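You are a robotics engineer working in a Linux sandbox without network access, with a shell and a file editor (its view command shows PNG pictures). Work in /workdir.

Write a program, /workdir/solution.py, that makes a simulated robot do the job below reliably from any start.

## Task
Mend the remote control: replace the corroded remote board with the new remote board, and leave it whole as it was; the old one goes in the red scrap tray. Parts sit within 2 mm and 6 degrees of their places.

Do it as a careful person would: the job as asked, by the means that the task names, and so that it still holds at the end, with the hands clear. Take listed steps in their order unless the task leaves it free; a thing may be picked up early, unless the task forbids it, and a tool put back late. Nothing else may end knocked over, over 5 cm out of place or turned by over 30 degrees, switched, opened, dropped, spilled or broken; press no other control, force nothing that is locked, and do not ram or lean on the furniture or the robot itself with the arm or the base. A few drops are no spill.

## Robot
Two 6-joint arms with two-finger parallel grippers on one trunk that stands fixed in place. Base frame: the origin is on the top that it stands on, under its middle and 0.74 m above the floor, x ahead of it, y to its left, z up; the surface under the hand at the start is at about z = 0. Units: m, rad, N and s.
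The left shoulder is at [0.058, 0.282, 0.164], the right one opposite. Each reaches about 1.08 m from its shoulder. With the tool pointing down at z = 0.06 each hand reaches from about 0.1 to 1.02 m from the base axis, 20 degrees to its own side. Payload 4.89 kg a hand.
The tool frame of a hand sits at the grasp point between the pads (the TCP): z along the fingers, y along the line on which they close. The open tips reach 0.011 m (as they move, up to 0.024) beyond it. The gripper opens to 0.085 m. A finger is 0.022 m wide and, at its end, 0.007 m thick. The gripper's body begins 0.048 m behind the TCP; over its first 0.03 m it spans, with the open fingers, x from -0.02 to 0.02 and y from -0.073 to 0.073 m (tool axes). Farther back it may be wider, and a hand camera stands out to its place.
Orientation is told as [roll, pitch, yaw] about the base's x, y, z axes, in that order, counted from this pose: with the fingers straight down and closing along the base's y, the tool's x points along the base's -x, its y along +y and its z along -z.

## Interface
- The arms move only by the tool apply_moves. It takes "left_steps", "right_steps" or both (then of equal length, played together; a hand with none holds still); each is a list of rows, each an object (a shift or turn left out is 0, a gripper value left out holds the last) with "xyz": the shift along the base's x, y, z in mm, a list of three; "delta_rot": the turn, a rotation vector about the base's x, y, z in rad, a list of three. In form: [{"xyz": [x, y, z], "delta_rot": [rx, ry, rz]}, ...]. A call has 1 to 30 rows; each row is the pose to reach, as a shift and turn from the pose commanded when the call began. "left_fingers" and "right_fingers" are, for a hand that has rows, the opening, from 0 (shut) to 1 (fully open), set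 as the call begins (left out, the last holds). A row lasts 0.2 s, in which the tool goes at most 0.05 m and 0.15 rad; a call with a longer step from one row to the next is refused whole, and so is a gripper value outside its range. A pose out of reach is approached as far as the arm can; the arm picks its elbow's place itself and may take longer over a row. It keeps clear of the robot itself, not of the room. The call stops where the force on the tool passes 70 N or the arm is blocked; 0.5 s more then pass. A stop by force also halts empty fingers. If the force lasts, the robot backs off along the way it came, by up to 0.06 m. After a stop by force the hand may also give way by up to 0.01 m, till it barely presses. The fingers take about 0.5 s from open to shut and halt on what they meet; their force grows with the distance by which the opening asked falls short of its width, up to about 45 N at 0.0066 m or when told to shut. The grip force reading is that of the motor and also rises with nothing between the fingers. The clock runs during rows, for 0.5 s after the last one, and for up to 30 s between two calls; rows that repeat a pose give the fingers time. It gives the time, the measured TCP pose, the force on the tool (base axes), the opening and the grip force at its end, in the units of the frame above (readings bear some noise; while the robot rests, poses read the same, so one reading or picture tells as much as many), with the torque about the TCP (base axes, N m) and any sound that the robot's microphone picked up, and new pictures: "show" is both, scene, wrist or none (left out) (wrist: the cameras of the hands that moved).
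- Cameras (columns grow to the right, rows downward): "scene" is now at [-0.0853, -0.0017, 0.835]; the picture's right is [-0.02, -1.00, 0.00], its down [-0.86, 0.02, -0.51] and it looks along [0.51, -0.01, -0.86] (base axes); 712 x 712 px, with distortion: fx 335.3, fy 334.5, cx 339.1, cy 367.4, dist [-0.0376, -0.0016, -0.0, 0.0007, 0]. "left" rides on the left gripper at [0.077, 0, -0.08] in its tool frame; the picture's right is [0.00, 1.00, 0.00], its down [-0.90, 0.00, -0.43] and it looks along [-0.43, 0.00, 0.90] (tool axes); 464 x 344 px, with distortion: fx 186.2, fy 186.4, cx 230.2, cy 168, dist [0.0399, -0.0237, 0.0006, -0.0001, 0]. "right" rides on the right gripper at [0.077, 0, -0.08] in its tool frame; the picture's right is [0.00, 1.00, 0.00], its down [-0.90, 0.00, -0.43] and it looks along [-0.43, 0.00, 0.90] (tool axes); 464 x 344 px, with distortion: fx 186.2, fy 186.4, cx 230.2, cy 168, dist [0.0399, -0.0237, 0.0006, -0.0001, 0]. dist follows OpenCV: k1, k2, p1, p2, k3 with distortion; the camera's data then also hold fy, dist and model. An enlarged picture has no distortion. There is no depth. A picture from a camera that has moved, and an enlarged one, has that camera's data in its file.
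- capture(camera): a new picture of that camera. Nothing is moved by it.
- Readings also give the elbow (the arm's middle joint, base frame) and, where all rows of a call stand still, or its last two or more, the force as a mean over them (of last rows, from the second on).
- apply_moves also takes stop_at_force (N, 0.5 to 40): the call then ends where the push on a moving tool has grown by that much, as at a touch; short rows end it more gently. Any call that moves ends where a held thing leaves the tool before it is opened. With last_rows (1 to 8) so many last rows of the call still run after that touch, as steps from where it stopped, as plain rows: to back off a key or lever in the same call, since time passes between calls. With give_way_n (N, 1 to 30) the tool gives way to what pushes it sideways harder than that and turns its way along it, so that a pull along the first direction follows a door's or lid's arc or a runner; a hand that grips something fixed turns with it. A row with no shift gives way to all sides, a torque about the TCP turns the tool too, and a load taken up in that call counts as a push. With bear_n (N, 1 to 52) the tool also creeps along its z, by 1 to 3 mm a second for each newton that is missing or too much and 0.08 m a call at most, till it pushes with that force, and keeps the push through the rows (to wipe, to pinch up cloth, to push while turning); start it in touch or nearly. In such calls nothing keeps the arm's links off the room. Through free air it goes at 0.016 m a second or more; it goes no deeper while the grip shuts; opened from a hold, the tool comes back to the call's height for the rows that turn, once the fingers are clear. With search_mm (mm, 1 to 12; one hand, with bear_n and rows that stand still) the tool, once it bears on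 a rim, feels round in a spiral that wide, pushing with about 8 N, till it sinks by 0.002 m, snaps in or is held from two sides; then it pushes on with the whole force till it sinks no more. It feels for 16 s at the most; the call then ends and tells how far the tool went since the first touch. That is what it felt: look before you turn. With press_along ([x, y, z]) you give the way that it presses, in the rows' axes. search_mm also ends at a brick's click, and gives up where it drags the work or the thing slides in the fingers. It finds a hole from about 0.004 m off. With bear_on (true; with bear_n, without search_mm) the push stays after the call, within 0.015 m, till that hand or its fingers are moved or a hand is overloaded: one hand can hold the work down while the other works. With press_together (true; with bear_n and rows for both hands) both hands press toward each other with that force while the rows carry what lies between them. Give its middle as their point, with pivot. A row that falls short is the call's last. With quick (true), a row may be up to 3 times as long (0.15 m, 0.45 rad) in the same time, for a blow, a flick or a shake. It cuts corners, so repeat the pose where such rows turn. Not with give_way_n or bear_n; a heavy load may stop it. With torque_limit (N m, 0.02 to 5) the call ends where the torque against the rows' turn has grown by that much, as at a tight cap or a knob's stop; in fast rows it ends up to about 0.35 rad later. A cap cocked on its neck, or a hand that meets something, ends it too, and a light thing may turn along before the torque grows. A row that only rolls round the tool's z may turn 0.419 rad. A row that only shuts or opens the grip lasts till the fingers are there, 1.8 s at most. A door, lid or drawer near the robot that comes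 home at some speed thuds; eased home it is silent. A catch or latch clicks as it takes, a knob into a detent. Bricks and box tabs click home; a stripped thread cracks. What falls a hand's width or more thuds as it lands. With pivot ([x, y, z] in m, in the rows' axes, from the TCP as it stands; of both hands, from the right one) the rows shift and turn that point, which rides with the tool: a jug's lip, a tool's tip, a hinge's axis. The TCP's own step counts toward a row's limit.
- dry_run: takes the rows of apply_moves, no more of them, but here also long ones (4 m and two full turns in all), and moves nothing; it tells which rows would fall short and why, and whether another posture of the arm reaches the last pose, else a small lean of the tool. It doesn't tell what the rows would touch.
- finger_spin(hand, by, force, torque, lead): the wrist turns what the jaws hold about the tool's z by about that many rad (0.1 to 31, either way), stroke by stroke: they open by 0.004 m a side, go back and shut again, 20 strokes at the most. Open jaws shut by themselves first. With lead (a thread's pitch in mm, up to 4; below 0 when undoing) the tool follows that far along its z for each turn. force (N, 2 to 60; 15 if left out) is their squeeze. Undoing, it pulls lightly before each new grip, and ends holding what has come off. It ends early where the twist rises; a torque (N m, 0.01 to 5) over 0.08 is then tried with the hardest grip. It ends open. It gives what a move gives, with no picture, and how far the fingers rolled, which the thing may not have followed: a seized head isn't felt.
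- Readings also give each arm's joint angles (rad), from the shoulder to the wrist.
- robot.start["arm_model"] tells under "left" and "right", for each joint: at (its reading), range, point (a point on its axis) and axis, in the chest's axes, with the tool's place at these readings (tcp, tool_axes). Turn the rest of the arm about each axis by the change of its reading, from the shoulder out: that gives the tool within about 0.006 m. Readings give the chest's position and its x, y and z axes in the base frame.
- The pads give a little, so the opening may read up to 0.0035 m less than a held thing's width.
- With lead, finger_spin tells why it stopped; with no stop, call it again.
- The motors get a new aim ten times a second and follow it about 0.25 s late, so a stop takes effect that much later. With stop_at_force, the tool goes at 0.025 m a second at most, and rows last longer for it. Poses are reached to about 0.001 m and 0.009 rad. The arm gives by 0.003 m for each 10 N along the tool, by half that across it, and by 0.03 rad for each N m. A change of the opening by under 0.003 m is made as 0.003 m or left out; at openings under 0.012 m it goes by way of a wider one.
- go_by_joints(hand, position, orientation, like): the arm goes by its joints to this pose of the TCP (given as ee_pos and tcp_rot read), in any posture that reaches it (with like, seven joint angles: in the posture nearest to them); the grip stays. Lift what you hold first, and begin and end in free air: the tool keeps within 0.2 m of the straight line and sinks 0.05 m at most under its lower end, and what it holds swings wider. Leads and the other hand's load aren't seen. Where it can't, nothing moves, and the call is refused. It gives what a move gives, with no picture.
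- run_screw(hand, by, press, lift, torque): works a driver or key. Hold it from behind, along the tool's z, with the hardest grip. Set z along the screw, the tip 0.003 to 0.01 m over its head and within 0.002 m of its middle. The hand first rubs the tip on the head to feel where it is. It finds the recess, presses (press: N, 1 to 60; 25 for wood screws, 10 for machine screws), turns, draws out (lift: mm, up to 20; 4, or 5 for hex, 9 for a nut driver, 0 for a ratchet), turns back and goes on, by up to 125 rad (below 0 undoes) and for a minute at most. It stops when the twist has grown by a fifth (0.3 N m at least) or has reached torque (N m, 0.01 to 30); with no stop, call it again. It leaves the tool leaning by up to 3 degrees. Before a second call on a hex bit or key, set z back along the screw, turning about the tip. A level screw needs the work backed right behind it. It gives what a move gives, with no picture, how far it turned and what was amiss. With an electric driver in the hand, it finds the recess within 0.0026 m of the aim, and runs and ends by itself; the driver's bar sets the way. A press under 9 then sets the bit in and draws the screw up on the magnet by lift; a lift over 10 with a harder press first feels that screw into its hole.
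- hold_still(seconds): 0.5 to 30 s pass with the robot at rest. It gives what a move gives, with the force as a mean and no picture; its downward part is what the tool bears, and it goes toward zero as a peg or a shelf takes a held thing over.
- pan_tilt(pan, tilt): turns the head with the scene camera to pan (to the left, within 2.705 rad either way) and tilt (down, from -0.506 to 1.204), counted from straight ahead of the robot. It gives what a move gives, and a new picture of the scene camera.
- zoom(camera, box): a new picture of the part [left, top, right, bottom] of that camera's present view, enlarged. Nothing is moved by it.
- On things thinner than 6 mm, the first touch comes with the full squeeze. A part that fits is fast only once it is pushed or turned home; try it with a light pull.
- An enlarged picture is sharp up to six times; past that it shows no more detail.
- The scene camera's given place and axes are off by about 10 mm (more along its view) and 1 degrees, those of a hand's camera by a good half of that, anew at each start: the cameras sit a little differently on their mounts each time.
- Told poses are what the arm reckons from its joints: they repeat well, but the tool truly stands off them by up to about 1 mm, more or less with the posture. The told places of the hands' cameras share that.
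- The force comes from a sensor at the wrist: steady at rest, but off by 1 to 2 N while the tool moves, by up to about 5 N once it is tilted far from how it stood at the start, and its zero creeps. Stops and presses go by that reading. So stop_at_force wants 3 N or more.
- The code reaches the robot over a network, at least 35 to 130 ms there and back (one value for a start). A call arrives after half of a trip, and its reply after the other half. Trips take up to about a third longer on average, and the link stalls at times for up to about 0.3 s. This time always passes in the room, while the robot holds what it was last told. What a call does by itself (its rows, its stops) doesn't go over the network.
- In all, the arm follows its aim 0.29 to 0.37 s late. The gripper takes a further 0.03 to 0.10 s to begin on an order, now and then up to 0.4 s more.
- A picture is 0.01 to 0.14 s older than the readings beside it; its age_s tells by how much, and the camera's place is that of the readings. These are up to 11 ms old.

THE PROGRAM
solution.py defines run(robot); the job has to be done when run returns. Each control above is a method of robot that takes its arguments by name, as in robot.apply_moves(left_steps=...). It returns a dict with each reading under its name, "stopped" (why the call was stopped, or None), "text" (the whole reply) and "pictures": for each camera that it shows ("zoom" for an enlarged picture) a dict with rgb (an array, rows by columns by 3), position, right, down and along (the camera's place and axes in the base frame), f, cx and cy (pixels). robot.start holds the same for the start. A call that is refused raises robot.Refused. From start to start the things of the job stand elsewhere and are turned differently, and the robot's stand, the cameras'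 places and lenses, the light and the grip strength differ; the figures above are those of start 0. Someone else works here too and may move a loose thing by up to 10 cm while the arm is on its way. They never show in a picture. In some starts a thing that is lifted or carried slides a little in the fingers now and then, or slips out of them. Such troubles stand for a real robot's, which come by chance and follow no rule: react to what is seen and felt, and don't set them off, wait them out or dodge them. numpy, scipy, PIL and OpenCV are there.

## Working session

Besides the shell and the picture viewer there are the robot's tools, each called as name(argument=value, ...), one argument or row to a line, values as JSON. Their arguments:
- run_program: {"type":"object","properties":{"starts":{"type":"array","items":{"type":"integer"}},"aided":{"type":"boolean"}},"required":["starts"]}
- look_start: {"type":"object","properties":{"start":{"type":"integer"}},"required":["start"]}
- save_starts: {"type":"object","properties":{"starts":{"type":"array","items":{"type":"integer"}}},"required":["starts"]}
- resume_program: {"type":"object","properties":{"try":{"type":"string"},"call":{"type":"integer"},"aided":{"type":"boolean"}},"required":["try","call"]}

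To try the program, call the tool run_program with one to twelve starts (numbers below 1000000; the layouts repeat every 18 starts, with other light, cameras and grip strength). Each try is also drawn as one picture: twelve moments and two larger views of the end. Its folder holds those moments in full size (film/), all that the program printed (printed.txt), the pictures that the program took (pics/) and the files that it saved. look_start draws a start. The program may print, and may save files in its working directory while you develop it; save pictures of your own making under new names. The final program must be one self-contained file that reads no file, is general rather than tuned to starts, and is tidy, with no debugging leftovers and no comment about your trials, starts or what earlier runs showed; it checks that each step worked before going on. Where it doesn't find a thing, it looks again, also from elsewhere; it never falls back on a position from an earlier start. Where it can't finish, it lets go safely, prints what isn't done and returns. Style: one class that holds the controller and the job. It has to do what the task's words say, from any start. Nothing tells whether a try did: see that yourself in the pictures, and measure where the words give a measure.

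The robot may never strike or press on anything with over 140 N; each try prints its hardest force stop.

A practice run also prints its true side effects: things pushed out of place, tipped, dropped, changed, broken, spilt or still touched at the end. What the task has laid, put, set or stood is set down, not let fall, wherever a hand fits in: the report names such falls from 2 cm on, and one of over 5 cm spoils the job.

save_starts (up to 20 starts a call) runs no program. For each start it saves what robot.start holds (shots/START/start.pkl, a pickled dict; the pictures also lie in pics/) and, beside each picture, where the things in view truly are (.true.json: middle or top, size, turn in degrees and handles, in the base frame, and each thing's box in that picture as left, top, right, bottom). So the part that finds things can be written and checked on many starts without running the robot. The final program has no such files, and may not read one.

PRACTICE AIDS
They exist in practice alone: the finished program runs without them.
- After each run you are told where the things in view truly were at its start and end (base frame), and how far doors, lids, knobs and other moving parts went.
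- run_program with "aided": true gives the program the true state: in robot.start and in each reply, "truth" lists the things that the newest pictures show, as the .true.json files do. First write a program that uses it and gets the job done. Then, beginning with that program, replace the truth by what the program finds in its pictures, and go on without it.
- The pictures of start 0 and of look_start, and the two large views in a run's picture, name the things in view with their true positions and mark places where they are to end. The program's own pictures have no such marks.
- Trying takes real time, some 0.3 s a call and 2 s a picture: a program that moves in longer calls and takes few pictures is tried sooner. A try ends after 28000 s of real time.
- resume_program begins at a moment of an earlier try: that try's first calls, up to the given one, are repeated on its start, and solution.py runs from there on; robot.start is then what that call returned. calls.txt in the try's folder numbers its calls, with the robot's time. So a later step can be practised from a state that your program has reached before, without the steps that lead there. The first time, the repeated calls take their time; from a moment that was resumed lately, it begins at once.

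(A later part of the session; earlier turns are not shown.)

run_program(
  starts=[94,99,106],
  aided=true,
)

```text
start 94: the program ran to its end; ended at 591 s after 359 calls; force stops 0; side effects: none; picture: runs/074_start94/film.png
truly, at the start (base frame, m): remote body middle [0.238, 0.082, 0.02], turned -91.0 degrees; new remote board middle [0.378, -0.075, 0.016], turned -87.0 degrees; rubber keypad middle [0.238, 0.102, 0.032], turned -91.0 degrees; face plate middle [0.238, 0.102, 0.026], turned -91.0 degrees; red scrap tray top [0.291, 0.341, 0.011], turned 93.0 degrees; remote control leaflet middle [0.573, 0.079, 0.133], turned -91.0 degrees; scrap tray middle [0.291, 0.341, 0.016], turned -87.0 degrees; blue t-shirt middle [0.454, 0.751, 0.046], its own corners (two of the hem, then the upper outer ends) [[0.411, 0.653, 0.002], [0.43, 0.685, 0.001], [0.494, 0.655, 0.03], [0.479, 0.655, 0.004]], the middle of its top edge [0.475, 0.81, 0.079], 13% lying open; job board middle [0.292, 0.13, 0.008], turned -87.0 degrees
truly, at the end (base frame, m): remote body middle [0.239, 0.082, 0.02], turned -91.0 degrees; new remote board middle [0.24, 0.102, 0.026], turned -91.0 degrees; rubber keypad middle [0.24, 0.102, 0.032], turned -91.0 degrees; face plate middle [0.239, 0.102, 0.026], turned -91.0 degrees; corroded remote board middle [0.291, 0.341, 0.012], turned 3.0 degrees; red scrap tray top [0.291, 0.341, 0.011], turned 93.0 degrees; scrap tray middle [0.291, 0.341, 0.016], turned -87.0 degrees; remote control leaflet middle [0.573, 0.079, 0.133], turned -91.0 degrees; blue t-shirt middle [0.454, 0.751, 0.046], its own corners (two of the hem, then the upper outer ends) [[0.411, 0.653, 0.002], [0.43, 0.685, 0.001], [0.494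, 0.655, 0.03], [0.479, 0.655, 0.004]], the middle of its top edge [0.475, 0.81, 0.079], 13% lying open
Trying again to fit the keypad: the keypad needed a better grip.
The remote is mended, and the old board is in the scrap tray.

start 99: the program ran to its end; ended at 712 s after 385 calls; force stops 0; side effects: none; picture: runs/074_start99/film.png
truly, at the start (base frame, m): remote body middle [0.305, 0.049, 0.02], turned -116.0 degrees; new remote board middle [0.423, -0.212, 0.016], turned -90.0 degrees; rubber keypad middle [0.314, 0.067, 0.032], turned -116.0 degrees; face plate middle [0.314, 0.067, 0.026], turned -116.0 degrees; red scrap tray top [0.356, 0.208, 0.011], turned 90.0 degrees; remote control leaflet middle [0.619, 0.057, 0.133], turned -89.0 degrees; scrap tray middle [0.356, 0.208, 0.016], turned -90.0 degrees; job board middle [0.347, -0.002, 0.008], turned -90.0 degrees
truly, at the end (base frame, m): remote body middle [0.308, 0.051, 0.02], turned -117.0 degrees; new remote board middle [0.317, 0.068, 0.026], turned -116.0 degrees; rubber keypad middle [0.317, 0.068, 0.032], turned -116.0 degrees; face plate middle [0.317, 0.068, 0.026], turned -117.0 degrees; corroded remote board middle [0.356, 0.208, 0.012], turned 0.0 degrees; red scrap tray top [0.356, 0.208, 0.011], turned 90.0 degrees; blue t-shirt middle [0.504, 0.651, 0.046], its own corners (two of the hem, then the upper outer ends) [[0.461, 0.553, 0.002], [0.48, 0.585, 0.001], [0.544, 0.555, 0.03], [0.529, 0.555, 0.004]], the middle of its top edge [0.525, 0.71, 0.079], 13% lying open; scrap tray middle [0.356, 0.208, 0.016], turned -90.0 degrees
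Trying again to fit the keypad: the keypad needed a better grip.
Trying again to fit the keypad: the keypad slipped out of the fingers.
The remote is mended, and the old board is in the scrap tray.

start 106: the program ran to its end; ended at 710 s after 416 calls; force stops 0; side effects: none; picture: runs/074_start106/film.png
truly, at the start (base frame, m): remote body middle [0.313, 0.115, 0.02], turned -62.0 degrees; new remote board middle [0.346, -0.143, 0.016], turned -92.0 degrees; rubber keypad middle [0.304, 0.133, 0.032], turned -62.0 degrees; face plate middle [0.304, 0.133, 0.026], turned -62.0 degrees; red scrap tray top [0.292, 0.278, 0.011], turned 88.0 degrees; remote control leaflet middle [0.556, -0.015, 0.133], turned -87.0 degrees; job board middle [0.277, 0.068, 0.008], turned -92.0 degrees; scrap tray middle [0.292, 0.278, 0.016], turned -92.0 degrees; blue t-shirt middle [0.454, 0.701, 0.046], its own corners (two of the hem, then the upper outer ends) [[0.411, 0.603, 0.002], [0.43, 0.635, 0.001], [0.494, 0.605, 0.03], [0.479, 0.605, 0.004]], the middle of its top edge [0.475, 0.76, 0.079], 13% lying open
truly, at the end (base frame, m): remote body middle [0.313, 0.114, 0.02], turned -61.0 degrees; new remote board middle [0.304, 0.132, 0.026], turned -61.0 degrees; rubber keypad middle [0.304, 0.131, 0.032], turned -61.0 degrees; face plate middle [0.303, 0.131, 0.026], turned -61.0 degrees; corroded remote board middle [0.307, 0.278, 0.012], turned -2.0 degrees; red scrap tray top [0.292, 0.278, 0.011], turned 88.0 degrees; blue t-shirt middle [0.454, 0.701, 0.046], its own corners (two of the hem, then the upper outer ends) [[0.411, 0.603, 0.002], [0.43, 0.635, 0.001], [0.494, 0.605, 0.03], [0.479, 0.605, 0.004]], the middle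 of its top edge [0.475, 0.76, 0.079], 13% lying open; scrap tray middle [0.292, 0.278, 0.016], turned -92.0 degrees
Trying again to fit the new board: the new board slipped out of the fingers.
Trying again to fit the new board: the new board needed a better grip.
Trying again to snap the face plate on: the face plate slipped out of the fingers.
The remote is mended, and the old board is in the scrap tray.
```

```bash
cd /workdir; cp dev/final_v9.py solution.py; for s in 94 99 106; do echo "== $s"; grep -B7 -E "^Trying.*(short|met some|better|cannot reach)" runs/074_start$s/log.txt | cut -c1-235 | head -40; done
```

```text
== 94
  #257 427s l n3 [0.3017, -0.088, 0.0619] [0.199, 0.01, -1.499] F[-0.2, -0.2, 0.2] w0.0228 g13.2 {'stop_at_force': 7} 
  #258 428s l n1 [0.3017, -0.088, 0.0619] [0.199, 0.01, -1.499] F[0.0, -0.5, 0.1] w0.0228 g12.7 {'show': 'wrist'} 
 HOLD [  7.6  -0.5  21.6 190.4  -6.5  -0.5] keypad at [304.9 -80.   40.7] yaw -85.9 tilt 0.5 | ERR xy [0.9 0. ] z 4.7 yaw 0.1 (tilt 12, age 0)
  #259 431s l n8 [0.3004, -0.0882, 0.0425] [0.19, 0.01, -1.515] F[0.2, -0.6, -0.6] w0.0228 g12.6 {'stop_at_force': 7} 
  #260 434s l n13 [0.3005, -0.0882, 0.0385] [0.19, 0.01, -1.515] F[-0.3, -0.2, 0.9] w0.0228 g12.7 {'stop_at_force': 4} ['stopped in row 8 (left hand): the force on the tool changed by as much']
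  #261 435s l n4 [0.3005, -0.0882, 0.0385] [0.19, 0.01, -1.515] F[-0.3, -0.5, 0.1] w0.046 g0.1 {'left_fingers': 0.539} 
  #262 437s l n7 [0.3004, -0.0882, 0.0789] [0.19, 0.01, -1.515] F[-0.1, 0.4, -0.7] w0.046 g0.2  
Trying again to fit the keypad: the keypad needed a better grip.
== 99
  #262 484s l n3 [0.3461, -0.2212, 0.0613] [0.188, 0.032, -1.541] F[-0.5, -0.1, 1.3] w0.0221 g14.1 {'stop_at_force': 7} 
  #263 485s l n1 [0.346, -0.2211, 0.0613] [0.188, 0.032, -1.541] F[-0.7, -0.4, 0.8] w0.0221 g14.4 {'show': 'wrist'} 
 HOLD [  7.2  -0.4  21.6 179.8 -11.2   1.1] keypad at [ 349.4 -213.1   40.2] yaw -88.4 tilt 1.3 | ERR xy [ 0.4 -0.1] z 6.2 yaw -0.4 (tilt 11, age 0)
  #264 489s l n8 [0.3451, -0.2208, 0.0423] [0.178, 0.01, -1.559] F[-0.9, -0.4, 0.8] w0.0221 g14.2 {'stop_at_force': 7} 
  #265 491s l n13 [0.3447, -0.2205, 0.04] [0.178, 0.012, -1.56] F[-0.6, -1.0, 0.7] w0.0221 g14.8 {'stop_at_force': 4} ['stopped in row 6 (left hand): the force on the tool changed by as much']
  #266 492s l n4 [0.3447, -0.2205, 0.04] [0.178, 0.012, -1.56] F[-0.4, -0.6, 1.1] w0.0454 g0.0 {'left_fingers': 0.539} 
  #267 494s l n6 [0.3448, -0.2205, 0.0794] [0.178, 0.012, -1.56] F[-0.3, -0.6, 0.0] w0.0454 g0.2  
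Trying again to fit the keypad: the keypad needed a better grip.
== 106
  #243 416s l n4 [0.3454, -0.1151, 0.058] [-0.012, 0.004, -1.589] F[-0.3, -0.2, 0.6] w0.038 g18.8 {'stop_at_force': 7} 
  #244 417s l n1 [0.3454, -0.1151, 0.058] [-0.012, 0.004, -1.589] F[-0.2, 0.3, 0.1] w0.038 g18.8 {'show': 'wrist'} 
 HOLD [-31.3   0.6  19.1 -16.   -8.8  -0.2] new board at [ 345.2 -146.3   38.7] yaw -91.0 tilt 0.4 | ERR xy [ 0.2 -0.3] z -1.3 yaw -0.0 (tilt 0, age 0)
  #245 419s l n7 [0.3455, -0.1132, 0.0401] [-0.012, 0.012, -1.589] F[0.0, 0.0, 0.3] w0.038 g18.5 {'stop_at_force': 7} 
  #246 423s l n13 [0.3458, -0.1134, 0.033] [-0.012, 0.005, -1.588] F[-0.3, -0.7, 1.8] w0.038 g18.5 {'stop_at_force': 4} ['stopped in row 13 (left hand): the force on the tool changed by as muc']
  #247 424s l n4 [0.3458, -0.1134, 0.033] [-0.012, 0.005, -1.588] F[-0.6, 0.0, 1.0] w0.0459 g0.0 {'left_fingers': 0.539} 
  #248 427s l n7 [0.3453, -0.1131, 0.0795] [-0.012, 0.005, -1.588] F[-0.4, -0.2, 0.0] w0.0459 g0.0  
Trying again to fit the new board: the new board needed a better grip.
```

```bash
cd /workdir && cmp solution.py dev/final_v9.py && echo same && python3 -m py_compile solution.py && wc -l solution.py && grep -n "truth\|open(\|pickle\|imwrite\|np.save" solution.py | head; head -40 solution.py
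```

```text
same
1202 solution.py
"""Mend the remote control: change its corroded board for the new one.

One hand holds the remote by its battery end while the other pulls the face plate off. That other
hand then moves the keypad aside, puts the old board in the scrap tray, fits the new board, the
keypad and the face plate, and presses the plate till it snaps. Things are found by fitting models
of their edges to the pictures; the working hand's camera is calibrated first.

Poses are 4 x 4 matrices in the base frame. A thing's origin is the middle of its underside, its x
runs along its length and its z points up. The remote's origin lies midway between its two pins,
and its x points to the battery end.
"""
from collections import namedtuple
from operator import itemgetter
from types import SimpleNamespace

import cv2
import numpy as np
from numpy.linalg import inv, norm
from scipy.optimize import least_squares
from scipy.spatial.transform import Rotation

MM = 0.001
FULL_OPENING = 0.0853
FINGERS_DOWN = np.diag([-1.0, 1.0, -1.0, 1.0])
WORK_ZONE = (0.08, 0.62, -0.45, 0.48)
JOB_BOARD_THICKNESS = 7 * MM
CARRY_HEIGHT = 41 * MM
LOOK_HEIGHT = 52 * MM

SIZE = {name: np.array(size) * MM for name, size in {
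    "job board": (600, 240, 0), "scrap tray": (170, 85, 18), "rest": (100, 20, 8),
    "remote": (185, 50, 30), "body": (185, 50, 27), "face plate": (143, 50, 11.9),
    "keypad": (130, 38, 2), "old board": (130, 38, 1.6), "new board": (130, 38, 1.6)}.items()}
BODY_MIDDLE = 20 * MM
BATTERY_END = 92 * MM
RIB_PITCH = 57.5 * MM
TRAY_FLOOR = 4 * MM
# Height of each part's underside over the body's, when the part is in its place.
SEAT = {"face plate": 13 * MM, "keypad": 20 * MM, "old board": 18.4 * MM, "new board": 18.4 * MM}
# How a part is gripped: the width between the faces that are held, the height of the fingertips over
```

run_program(
  starts=[108,109,110,111,112,113,114,115,116,117,118,119],
  aided=false,
)

```text
start 108: the program ran to its end; ended at 579 s after 335 calls; force stops 0; side effects: none; picture: runs/075_start108/film.png
truly, at the start (base frame, m): remote body middle [0.224, 0.053, 0.02], turned -93.0 degrees; new remote board middle [0.362, -0.109, 0.016], turned -91.0 degrees; rubber keypad middle [0.225, 0.073, 0.032], turned -93.0 degrees; face plate middle [0.225, 0.073, 0.026], turned -93.0 degrees; red scrap tray top [0.335, 0.116, 0.011], turned -8.0 degrees; remote control leaflet middle [0.573, 0.038, 0.133], turned -91.0 degrees; blue t-shirt middle [0.454, 0.701, 0.046], its own corners (two of the hem, then the upper outer ends) [[0.411, 0.603, 0.002], [0.43, 0.635, 0.001], [0.494, 0.605, 0.03], [0.479, 0.605, 0.004]], the middle of its top edge [0.475, 0.76, 0.079], 13% lying open; scrap tray middle [0.335, 0.116, 0.016], turned 172.0 degrees
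truly, at the end (base frame, m): remote body middle [0.223, 0.053, 0.02], turned -93.0 degrees; new remote board middle [0.225, 0.073, 0.026], turned -93.0 degrees; rubber keypad middle [0.225, 0.073, 0.032], turned -93.0 degrees; face plate middle [0.224, 0.073, 0.026], turned -93.0 degrees; corroded remote board middle [0.335, 0.116, 0.012], turned -98.0 degrees; red scrap tray top [0.335, 0.116, 0.011], turned -8.0 degrees; blue t-shirt middle [0.454, 0.701, 0.046], its own corners (two of the hem, then the upper outer ends) [[0.411, 0.603, 0.002], [0.43, 0.635, 0.001], [0.494, 0.605, 0.03], [0.479, 0.605, 0.004]], the middle of its top edge [0.475, 0.76, 0.079], 13% lying open
The remote is mended, and the old board is in the scrap tray.

start 109: the program ran to its end; ended at 635 s after 356 calls; force stops 0; side effects: none; picture: runs/075_start109/film.png
truly, at the start (base frame, m): remote body middle [0.338, 0.059, 0.02], turned -130.0 degrees; new remote board middle [0.386, -0.205, 0.016], turned -98.0 degrees; rubber keypad middle [0.351, 0.074, 0.032], turned -130.0 degrees; face plate middle [0.351, 0.074, 0.026], turned -130.0 degrees; red scrap tray top [0.381, 0.22, 0.011], turned 82.0 degrees; remote control leaflet middle [0.625, 0.015, 0.133], turned -90.0 degrees; blue t-shirt middle [0.504, 0.651, 0.046], its own corners (two of the hem, then the upper outer ends) [[0.461, 0.553, 0.002], [0.48, 0.585, 0.001], [0.544, 0.555, 0.03], [0.529, 0.555, 0.004]], the middle of its top edge [0.525, 0.71, 0.079], 13% lying open; scrap tray middle [0.381, 0.22, 0.016], turned -98.0 degrees; job board middle [0.341, 0.014, 0.008], turned -98.0 degrees
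truly, at the end (base frame, m): remote body middle [0.339, 0.06, 0.02], turned -131.0 degrees; new remote board middle [0.352, 0.075, 0.026], turned -131.0 degrees; rubber keypad middle [0.352, 0.075, 0.032], turned -131.0 degrees; face plate middle [0.352, 0.075, 0.026], turned -130.0 degrees; corroded remote board middle [0.381, 0.219, 0.012], turned -8.0 degrees; red scrap tray top [0.381, 0.22, 0.011], turned 82.0 degrees; blue t-shirt middle [0.504, 0.651, 0.046], its own corners (two of the hem, then the upper outer ends) [[0.461, 0.553, 0.002], [0.48, 0.585, 0.001], [0.544, 0.555, 0.03], [0.529, 0.555, 0.004]], the middle of its top edge [0.525, 0.71, 0.079], 13% lying open; scrap tray middle [0.381, 0.22, 0.016], turned -98.0 degrees
Trying again to take the face plate off: the face plate slipped out of the fingers.
The remote is mended, and the old board is in the scrap tray.

start 110: the program ran to its end; ended at 575 s after 347 calls; force stops 0; side effects: none; picture: runs/075_start110/film.png
truly, at the start (base frame, m): remote body middle [0.237, 0.111, 0.02], turned -45.0 degrees; new remote board middle [0.338, -0.135, 0.016], turned -87.0 degrees; rubber keypad middle [0.223, 0.126, 0.032], turned -45.0 degrees; face plate middle [0.223, 0.126, 0.026], turned -45.0 degrees; red scrap tray top [0.252, 0.281, 0.011], turned 93.0 degrees; remote control leaflet middle [0.516, 0.052, 0.133], turned -88.0 degrees; blue t-shirt middle [0.404, 0.701, 0.046], its own corners (two of the hem, then the upper outer ends) [[0.361, 0.603, 0.002], [0.38, 0.635, 0.001], [0.444, 0.605, 0.03], [0.429, 0.605, 0.004]], the middle of its top edge [0.425, 0.76, 0.079], 13% lying open; job board middle [0.253, 0.071, 0.008], turned -87.0 degrees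; scrap tray middle [0.252, 0.281, 0.016], turned -87.0 degrees
truly, at the end (base frame, m): remote body middle [0.238, 0.112, 0.02], turned -45.0 degrees; new remote board middle [0.224, 0.127, 0.026], turned -45.0 degrees; rubber keypad middle [0.224, 0.126, 0.032], turned -45.0 degrees; face plate middle [0.224, 0.126, 0.026], turned -45.0 degrees; corroded remote board middle [0.258, 0.282, 0.012], turned 3.0 degrees; red scrap tray top [0.252, 0.281, 0.011], turned 93.0 degrees; blue t-shirt middle [0.404, 0.701, 0.046], its own corners (two of the hem, then the upper outer ends) [[0.361, 0.603, 0.002], [0.38, 0.635, 0.001], [0.444, 0.605, 0.03], [0.429, 0.605, 0.004]], the middle of its top edge [0.425, 0.76, 0.079], 13% lying open; scrap tray middle [0.252, 0.281, 0.016], turned -87.0 degrees; remote control leaflet middle [0.516, 0.052, 0.133], turned -88.0 degrees
The remote is mended, and the old board is in the scrap tray.

start 111: the program ran to its end; ended at 576 s after 330 calls; force stops 0; side effects: none; picture: runs/075_start111/film.png
truly, at the start (base frame, m): remote body middle [0.297, -0.048, 0.02], turned -70.0 degrees; new remote board middle [0.428, -0.211, 0.016], turned -88.0 degrees; rubber keypad middle [0.29, -0.03, 0.032], turned -70.0 degrees; face plate middle [0.29, -0.03, 0.026], turned -70.0 degrees; red scrap tray top [0.345, 0.206, 0.011], turned 92.0 degrees; remote control leaflet middle [0.608, 0.041, 0.133], turned -91.0 degrees; scrap tray middle [0.345, 0.206, 0.016], turned -88.0 degrees; job board middle [0.344, -0.005, 0.008], turned -88.0 degrees
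truly, at the end (base frame, m): remote body middle [0.297, -0.049, 0.02], turned -70.0 degrees; new remote board middle [0.29, -0.03, 0.026], turned -70.0 degrees; rubber keypad middle [0.291, -0.03, 0.032], turned -70.0 degrees; face plate middle [0.291, -0.03, 0.026], turned -70.0 degrees; corroded remote board middle [0.347, 0.205, 0.012], turned 2.0 degrees; red scrap tray top [0.345, 0.206, 0.011], turned 92.0 degrees; blue t-shirt middle [0.503, 0.652, 0.046], its own corners (two of the hem, then the upper outer ends) [[0.461, 0.553, 0.002], [0.479, 0.585, 0.001], [0.543, 0.555, 0.03], [0.529, 0.555, 0.004]], the middle of its top edge [0.525, 0.71, 0.079], 13% lying open; scrap tray middle [0.345, 0.206, 0.016], turned -88.0 degrees
The remote is mended, and the old board is in the scrap tray.

start 112: the program ran to its end; ended at 566 s after 322 calls; force stops 0; side effects: none; picture: runs/075_start112/film.png
truly, at the start (base frame, m): remote body middle [0.238, 0.082, 0.02], turned -91.0 degrees; new remote board middle [0.378, -0.075, 0.016], turned -87.0 degrees; rubber keypad middle [0.238, 0.102, 0.032], turned -91.0 degrees; face plate middle [0.238, 0.102, 0.026], turned -91.0 degrees; red scrap tray top [0.291, 0.341, 0.011], turned 93.0 degrees; remote control leaflet middle [0.573, 0.079, 0.133], turned -91.0 degrees; scrap tray middle [0.291, 0.341, 0.016], turned -87.0 degrees; job board middle [0.292, 0.13, 0.008], turned -87.0 degrees
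truly, at the end (base frame, m): remote body middle [0.238, 0.084, 0.02], turned -91.0 degrees; new remote board middle [0.238, 0.103, 0.026], turned -91.0 degrees; rubber keypad middle [0.238, 0.103, 0.032], turned -91.0 degrees; face plate middle [0.238, 0.104, 0.026], turned -91.0 degrees; corroded remote board middle [0.297, 0.341, 0.012], turned 3.0 degrees; red scrap tray top [0.291, 0.341, 0.011], turned 93.0 degrees; scrap tray middle [0.291, 0.341, 0.016], turned -87.0 degrees; remote control leaflet middle [0.573, 0.079, 0.133], turned -91.0 degrees; blue t-shirt middle [0.454, 0.751, 0.046], its own corners (two of the hem, then the upper outer ends) [[0.411, 0.653, 0.002], [0.43, 0.685, 0.001], [0.494, 0.655, 0.03], [0.479, 0.655, 0.004]], the middle of its top edge [0.475, 0.81, 0.079], 13% lying open
The remote is mended, and the old board is in the scrap tray.

start 113: the program ran to its end; ended at 573 s after 334 calls; force stops 0; side effects: none; picture: runs/075_start113/film.png
truly, at the start (base frame, m): remote body middle [0.317, 0.098, 0.02], turned -82.0 degrees; new remote board middle [0.383, -0.136, 0.016], turned -89.0 degrees; rubber keypad middle [0.314, 0.118, 0.032], turned -82.0 degrees; face plate middle [0.314, 0.118, 0.026], turned -82.0 degrees; red scrap tray top [0.308, 0.282, 0.011], turned 91.0 degrees; remote control leaflet middle [0.548, 0.092, 0.133], turned -91.0 degrees; scrap tray middle [0.308, 0.282, 0.016], turned -89.0 degrees; job board middle [0.303, 0.072, 0.008], turned -89.0 degrees; blue t-shirt middle [0.454, 0.701, 0.046], its own corners (two of the hem, then the upper outer ends) [[0.411, 0.603, 0.002], [0.43, 0.635, 0.001], [0.494, 0.605, 0.03], [0.479, 0.605, 0.004]], the middle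 of its top edge [0.475, 0.76, 0.079], 13% lying open
truly, at the end (base frame, m): remote body middle [0.318, 0.098, 0.02], turned -82.0 degrees; new remote board middle [0.315, 0.118, 0.026], turned -82.0 degrees; rubber keypad middle [0.315, 0.117, 0.032], turned -82.0 degrees; face plate middle [0.315, 0.118, 0.026], turned -82.0 degrees; corroded remote board middle [0.309, 0.281, 0.012], turned 1.0 degrees; red scrap tray top [0.308, 0.282, 0.011], turned 91.0 degrees; scrap tray middle [0.308, 0.282, 0.016], turned -89.0 degrees; blue t-shirt middle [0.454, 0.701, 0.046], its own corners (two of the hem, then the upper outer ends) [[0.411, 0.603, 0.002], [0.43, 0.635, 0.001], [0.494, 0.605, 0.03], [0.479, 0.605, 0.004]], the middle of its top edge [0.475, 0.76, 0.079], 13% lying open; remote control leaflet middle [0.548, 0.092, 0.133], turned -91.0 degrees
The remote is mended, and the old board is in the scrap tray.

start 114: the program ran to its end; ended at 535 s after 326 calls; force stops 0; side effects: none; picture: runs/075_start114/film.png
truly, at the start (base frame, m): remote body middle [0.332, -0.004, 0.02], turned -103.0 degrees; new remote board middle [0.406, -0.196, 0.016], turned -90.0 degrees; rubber keypad middle [0.337, 0.016, 0.032], turned -103.0 degrees; face plate middle [0.337, 0.016, 0.026], turned -103.0 degrees; red scrap tray top [0.342, 0.224, 0.011], turned 90.0 degrees; remote control leaflet middle [0.598, 0.077, 0.133], turned -85.0 degrees; blue t-shirt middle [0.504, 0.651, 0.046], its own corners (two of the hem, then the upper outer ends) [[0.461, 0.553, 0.002], [0.48, 0.585, 0.001], [0.544, 0.555, 0.03], [0.529, 0.555, 0.004]], the middle of its top edge [0.525, 0.71, 0.079], 13% lying open; scrap tray middle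 [0.342, 0.224, 0.016], turned -90.0 degrees
truly, at the end (base frame, m): remote body middle [0.335, -0.003, 0.02], turned -103.0 degrees; new remote board middle [0.34, 0.017, 0.026], turned -103.0 degrees; rubber keypad middle [0.34, 0.017, 0.032], turned -103.0 degrees; face plate middle [0.34, 0.017, 0.026], turned -103.0 degrees; corroded remote board middle [0.342, 0.224, 0.012], turned 0.0 degrees; red scrap tray top [0.342, 0.224, 0.011], turned 90.0 degrees; blue t-shirt middle [0.504, 0.651, 0.046], its own corners (two of the hem, then the upper outer ends) [[0.461, 0.553, 0.002], [0.48, 0.585, 0.001], [0.544, 0.555, 0.03], [0.529, 0.555, 0.004]], the middle of its top edge [0.525, 0.71, 0.079], 13% lying open; scrap tray middle [0.342, 0.224, 0.016], turned -90.0 degrees; remote control leaflet middle [0.598, 0.077, 0.133], turned -85.0 degrees
The remote is mended, and the old board is in the scrap tray.

start 115: the program ran to its end; ended at 596 s after 332 calls; force stops 0; side effects: none; picture: runs/075_start115/film.png
truly, at the start (base frame, m): remote body middle [0.284, 0.037, 0.02], turned -124.0 degrees; new remote board middle [0.364, -0.142, 0.016], turned -92.0 degrees; rubber keypad middle [0.295, 0.054, 0.032], turned -124.0 degrees; face plate middle [0.295, 0.054, 0.026], turned -124.0 degrees; red scrap tray top [0.31, 0.28, 0.011], turned 88.0 degrees; remote control leaflet middle [0.544, -0.043, 0.133], turned -92.0 degrees; scrap tray middle [0.31, 0.28, 0.016], turned -92.0 degrees; job board middle [0.295, 0.07, 0.008], turned -92.0 degrees
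truly, at the end (base frame, m): remote body middle [0.284, 0.037, 0.02], turned -124.0 degrees; new remote board middle [0.295, 0.053, 0.026], turned -124.0 degrees; rubber keypad middle [0.296, 0.053, 0.032], turned -124.0 degrees; face plate middle [0.295, 0.053, 0.026], turned -124.0 degrees; corroded remote board middle [0.31, 0.28, 0.012], turned -2.0 degrees; red scrap tray top [0.31, 0.28, 0.011], turned 88.0 degrees; scrap tray middle [0.31, 0.28, 0.016], turned -92.0 degrees; blue t-shirt middle [0.454, 0.701, 0.046], its own corners (two of the hem, then the upper outer ends) [[0.411, 0.603, 0.002], [0.43, 0.635, 0.001], [0.494, 0.605, 0.03], [0.479, 0.605, 0.004]], the middle of its top edge [0.475, 0.76, 0.079], 13% lying open
The remote is mended, and the old board is in the scrap tray.

start 116: the program ran to its end; ended at 600 s after 343 calls; force stops 0; side effects: none; picture: runs/075_start116/film.png
truly, at the start (base frame, m): remote body middle [0.259, -0.012, 0.02], turned -90.0 degrees; new remote board middle [0.396, -0.209, 0.016], turned -94.0 degrees; rubber keypad middle [0.259, 0.008, 0.032], turned -90.0 degrees; face plate middle [0.259, 0.008, 0.026], turned -90.0 degrees; red scrap tray top [0.36, 0.215, 0.011], turned 86.0 degrees; remote control leaflet middle [0.625, -0.075, 0.133], turned -90.0 degrees; scrap tray middle [0.36, 0.215, 0.016], turned -94.0 degrees; job board middle [0.336, 0.006, 0.008], turned -94.0 degrees
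truly, at the end (base frame, m): remote body middle [0.26, -0.012, 0.02], turned -90.0 degrees; new remote board middle [0.259, 0.008, 0.026], turned -90.0 degrees; rubber keypad middle [0.259, 0.008, 0.032], turned -90.0 degrees; face plate middle [0.26, 0.008, 0.026], turned -90.0 degrees; corroded remote board middle [0.361, 0.214, 0.012], turned -4.0 degrees; red scrap tray top [0.36, 0.214, 0.011], turned 86.0 degrees; blue t-shirt middle [0.503, 0.652, 0.046], its own corners (two of the hem, then the upper outer ends) [[0.461, 0.553, 0.002], [0.479, 0.585, 0.001], [0.543, 0.555, 0.03], [0.529, 0.555, 0.004]], the middle of its top edge [0.525, 0.71, 0.079], 13% lying open; scrap tray middle [0.36, 0.214, 0.016], turned -94.0 degrees
The remote is mended, and the old board is in the scrap tray.

start 117: the program ran to its end; ended at 629 s after 359 calls; force stops 0; side effects: none; picture: runs/075_start117/film.png
truly, at the start (base frame, m): remote body middle [0.305, 0.049, 0.02], turned -116.0 degrees; new remote board middle [0.423, -0.212, 0.016], turned -90.0 degrees; rubber keypad middle [0.314, 0.067, 0.032], turned -116.0 degrees; face plate middle [0.314, 0.067, 0.026], turned -116.0 degrees; red scrap tray top [0.356, 0.208, 0.011], turned 90.0 degrees; remote control leaflet middle [0.619, 0.057, 0.133], turned -89.0 degrees; scrap tray middle [0.356, 0.208, 0.016], turned -90.0 degrees; blue t-shirt middle [0.504, 0.651, 0.046], its own corners (two of the hem, then the upper outer ends) [[0.461, 0.553, 0.002], [0.48, 0.585, 0.001], [0.544, 0.555, 0.03], [0.529, 0.555, 0.004]], the middle of its top edge [0.525, 0.71, 0.079], 13% lying open; job board middle [0.347, -0.002, 0.008], turned -90.0 degrees
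truly, at the end (base frame, m): remote body middle [0.306, 0.05, 0.02], turned -116.0 degrees; new remote board middle [0.315, 0.068, 0.026], turned -116.0 degrees; rubber keypad middle [0.315, 0.068, 0.032], turned -116.0 degrees; face plate middle [0.314, 0.068, 0.026], turned -116.0 degrees; corroded remote board middle [0.356, 0.208, 0.012], turned 0.0 degrees; red scrap tray top [0.356, 0.208, 0.011], turned 90.0 degrees; blue t-shirt middle [0.504, 0.651, 0.046], its own corners (two of the hem, then the upper outer ends) [[0.461, 0.553, 0.002], [0.48, 0.585, 0.001], [0.544, 0.555, 0.03], [0.529, 0.555, 0.004]], the middle of its top edge [0.525, 0.71, 0.079], 13% lying open; scrap tray middle [0.356, 0.208, 0.016], turned -90.0 degrees
Trying again to snap the face plate on: the face plate slipped out of the fingers.
Trying again to snap the face plate on: the hand met something on its way.
The remote is mended, and the old board is in the scrap tray.

start 118: the program ran to its end; ended at 551 s after 335 calls; force stops 0; side effects: none; picture: runs/075_start118/film.png
truly, at the start (base frame, m): remote body middle [0.328, 0.01, 0.02], turned -87.0 degrees; new remote board middle [0.427, -0.192, 0.016], turned -91.0 degrees; rubber keypad middle [0.327, 0.03, 0.032], turned -87.0 degrees; face plate middle [0.327, 0.03, 0.026], turned -87.0 degrees; red scrap tray top [0.367, 0.228, 0.011], turned 89.0 degrees; remote control leaflet middle [0.616, -0.061, 0.133], turned -90.0 degrees; scrap tray middle [0.367, 0.228, 0.016], turned -91.0 degrees; job board middle [0.354, 0.019, 0.008], turned -91.0 degrees
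truly, at the end (base frame, m): remote body middle [0.329, 0.01, 0.02], turned -87.0 degrees; new remote board middle [0.327, 0.03, 0.026], turned -87.0 degrees; rubber keypad middle [0.328, 0.03, 0.032], turned -87.0 degrees; face plate middle [0.328, 0.03, 0.026], turned -87.0 degrees; corroded remote board middle [0.367, 0.228, 0.012], turned -1.0 degrees; red scrap tray top [0.367, 0.228, 0.011], turned 89.0 degrees; blue t-shirt middle [0.504, 0.651, 0.046], its own corners (two of the hem, then the upper outer ends) [[0.461, 0.553, 0.002], [0.48, 0.585, 0.001], [0.544, 0.555, 0.03], [0.529, 0.555, 0.004]], the middle of its top edge [0.525, 0.71, 0.079], 13% lying open; scrap tray middle [0.367, 0.228, 0.016], turned -91.0 degrees
The remote is mended, and the old board is in the scrap tray.

start 119: the program ran to its end; ended at 548 s after 334 calls; force stops 0; side effects: none; picture: runs/075_start119/film.png
truly, at the start (base frame, m): remote body middle [0.296, -0.051, 0.02], turned -83.0 degrees; new remote board middle [0.422, -0.211, 0.016], turned -90.0 degrees; rubber keypad middle [0.294, -0.031, 0.032], turned -83.0 degrees; face plate middle [0.294, -0.031, 0.026], turned -83.0 degrees; red scrap tray top [0.356, 0.208, 0.011], turned 90.0 degrees; remote control leaflet middle [0.61, -0.07, 0.133], turned -88.0 degrees; scrap tray middle [0.356, 0.208, 0.016], turned -90.0 degrees; job board middle [0.347, -0.002, 0.008], turned -90.0 degrees
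truly, at the end (base frame, m): remote body middle [0.297, -0.051, 0.02], turned -83.0 degrees; new remote board middle [0.294, -0.031, 0.026], turned -83.0 degrees; rubber keypad middle [0.294, -0.031, 0.032], turned -83.0 degrees; face plate middle [0.294, -0.031, 0.026], turned -82.0 degrees; corroded remote board middle [0.356, 0.208, 0.012], turned 0.0 degrees; red scrap tray top [0.356, 0.208, 0.011], turned 90.0 degrees; blue t-shirt middle [0.503, 0.652, 0.046], its own corners (two of the hem, then the upper outer ends) [[0.461, 0.553, 0.002], [0.479, 0.585, 0.001], [0.543, 0.555, 0.03], [0.529, 0.555, 0.004]], the middle of its top edge [0.525, 0.71, 0.079], 13% lying open; scrap tray middle [0.356, 0.208, 0.016], turned -90.0 degrees
The remote is mended, and the old board is in the scrap tray.
```

View /workdir/runs/075_start117/film.png

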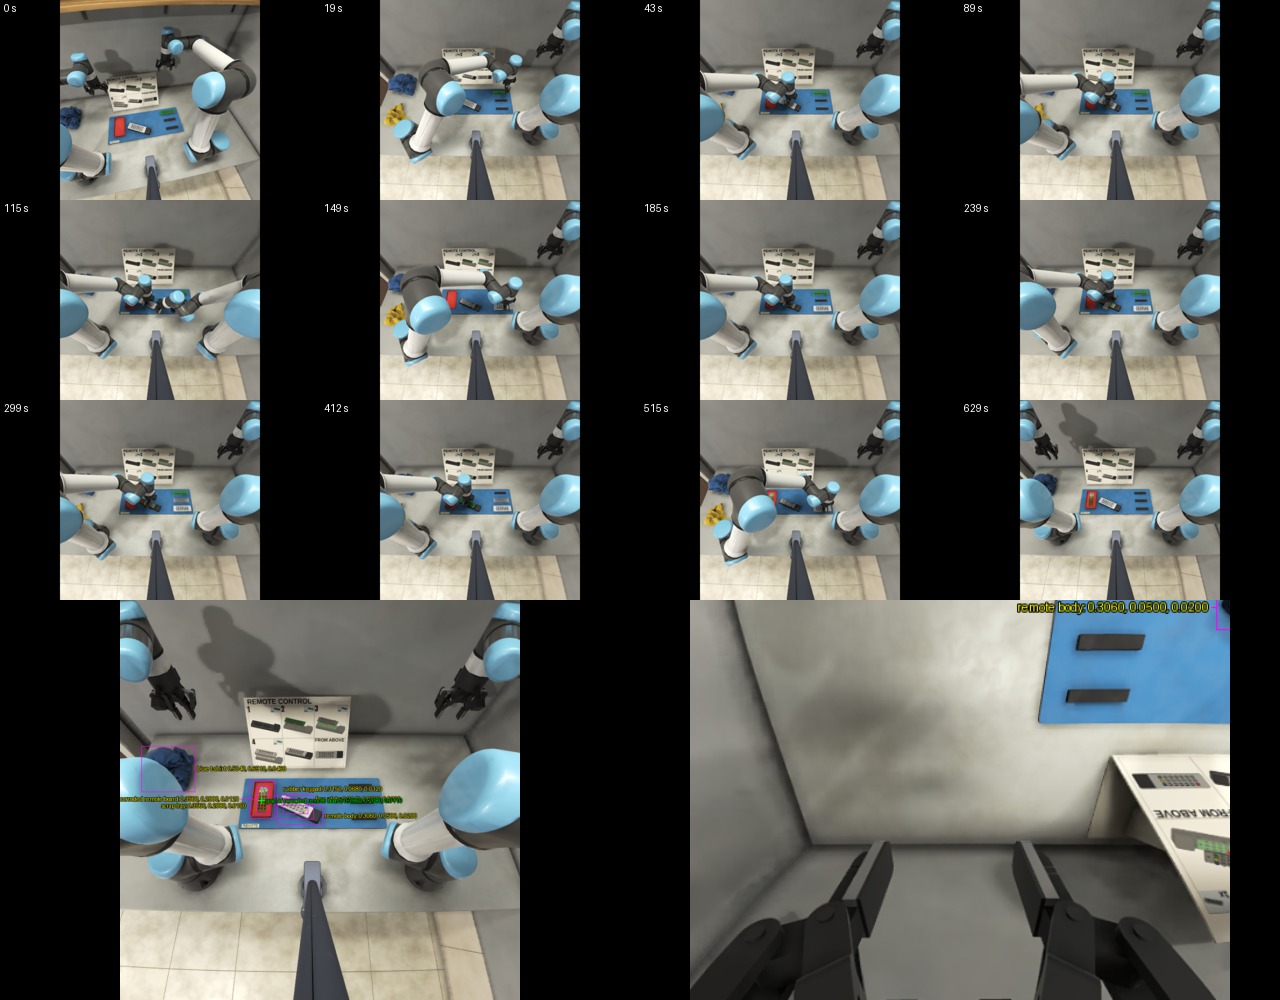

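View /workdir/runs/075_start109/film.png

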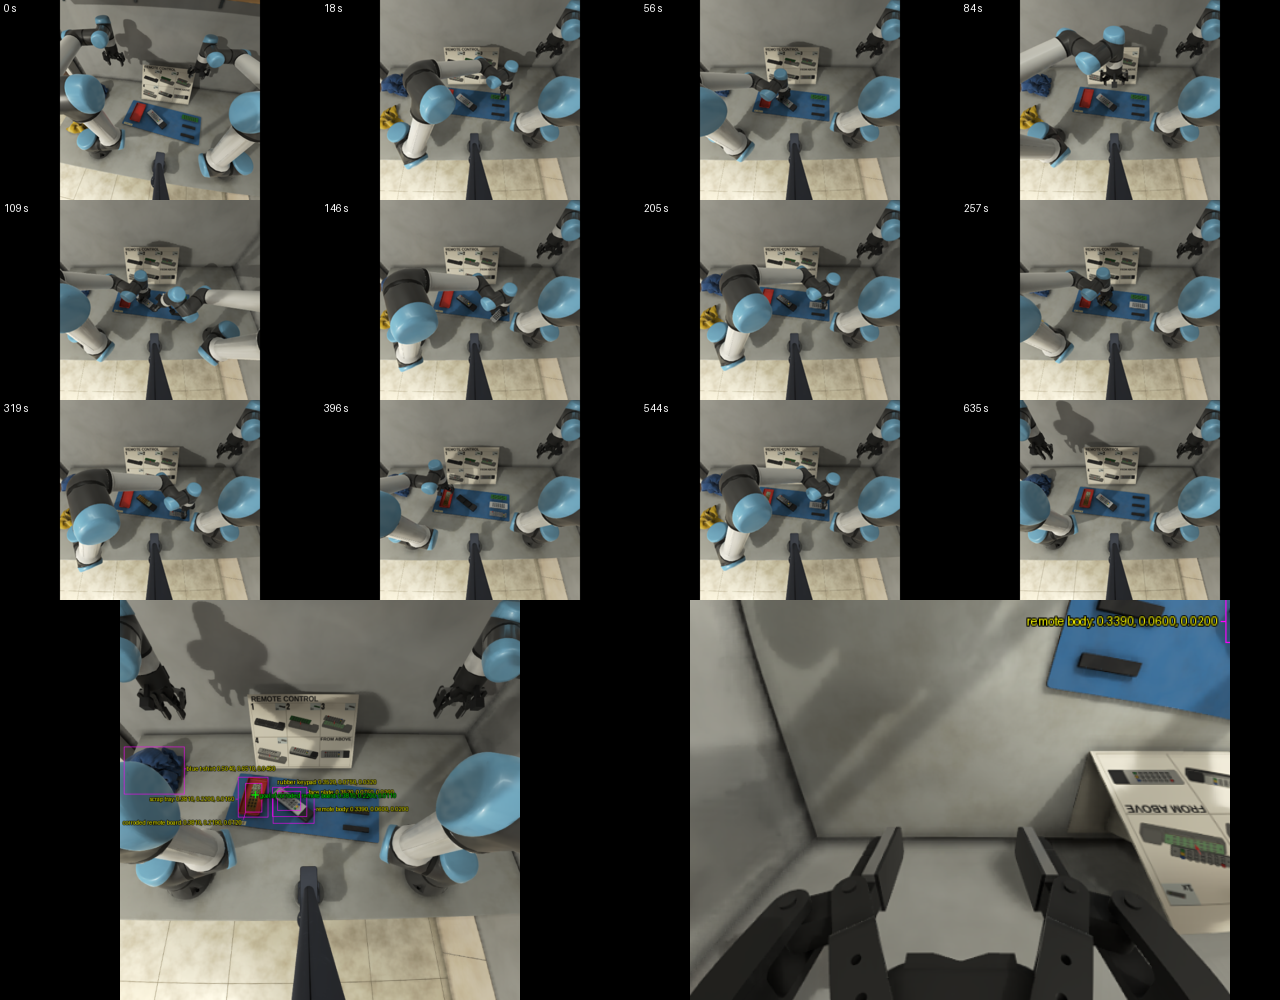

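```bash
cd /workdir && cmp solution.py dev/final_v9.py && echo same; cat runs/07[235]_start*/printed.txt | sort | uniq -c; grep -l "slipped" runs/07[235]_start*/printed.txt; echo; grep -l "Trying again" runs/07[235]_start*/printed.txt
```

```text
same
     36 The remote is mended, and the old board is in the scrap tray.
      1 Trying again to fit the keypad: the keypad needed a better grip.
      1 Trying again to fit the keypad: the keypad stopped short of its seat.
      1 Trying again to fit the new board: the new board slipped out of the fingers.
      2 Trying again to snap the face plate on: the face plate slipped out of the fingers.
      1 Trying again to snap the face plate on: the hand met something on its way.
      4 Trying again to take the face plate off: the face plate slipped out of the fingers.
      1 Trying again to take the face plate off: the hand met something on its way.
      1 Trying again to take the keypad out: the hand cannot reach there.
      1 Trying again to take the keypad out: the keypad slipped out of the fingers.
runs/072_start85/printed.txt
runs/072_start88/printed.txt
runs/072_start91/printed.txt
runs/072_start94/printed.txt
runs/073_start106/printed.txt
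runs/075_start109/printed.txt
runs/075_start117/printed.txt

runs/072_start85/printed.txt
runs/072_start88/printed.txt
runs/072_start91/printed.txt
runs/072_start94/printed.txt
runs/073_start106/printed.txt
runs/073_start99/printed.txt
runs/075_start109/printed.txt
runs/075_start117/printed.txt
```

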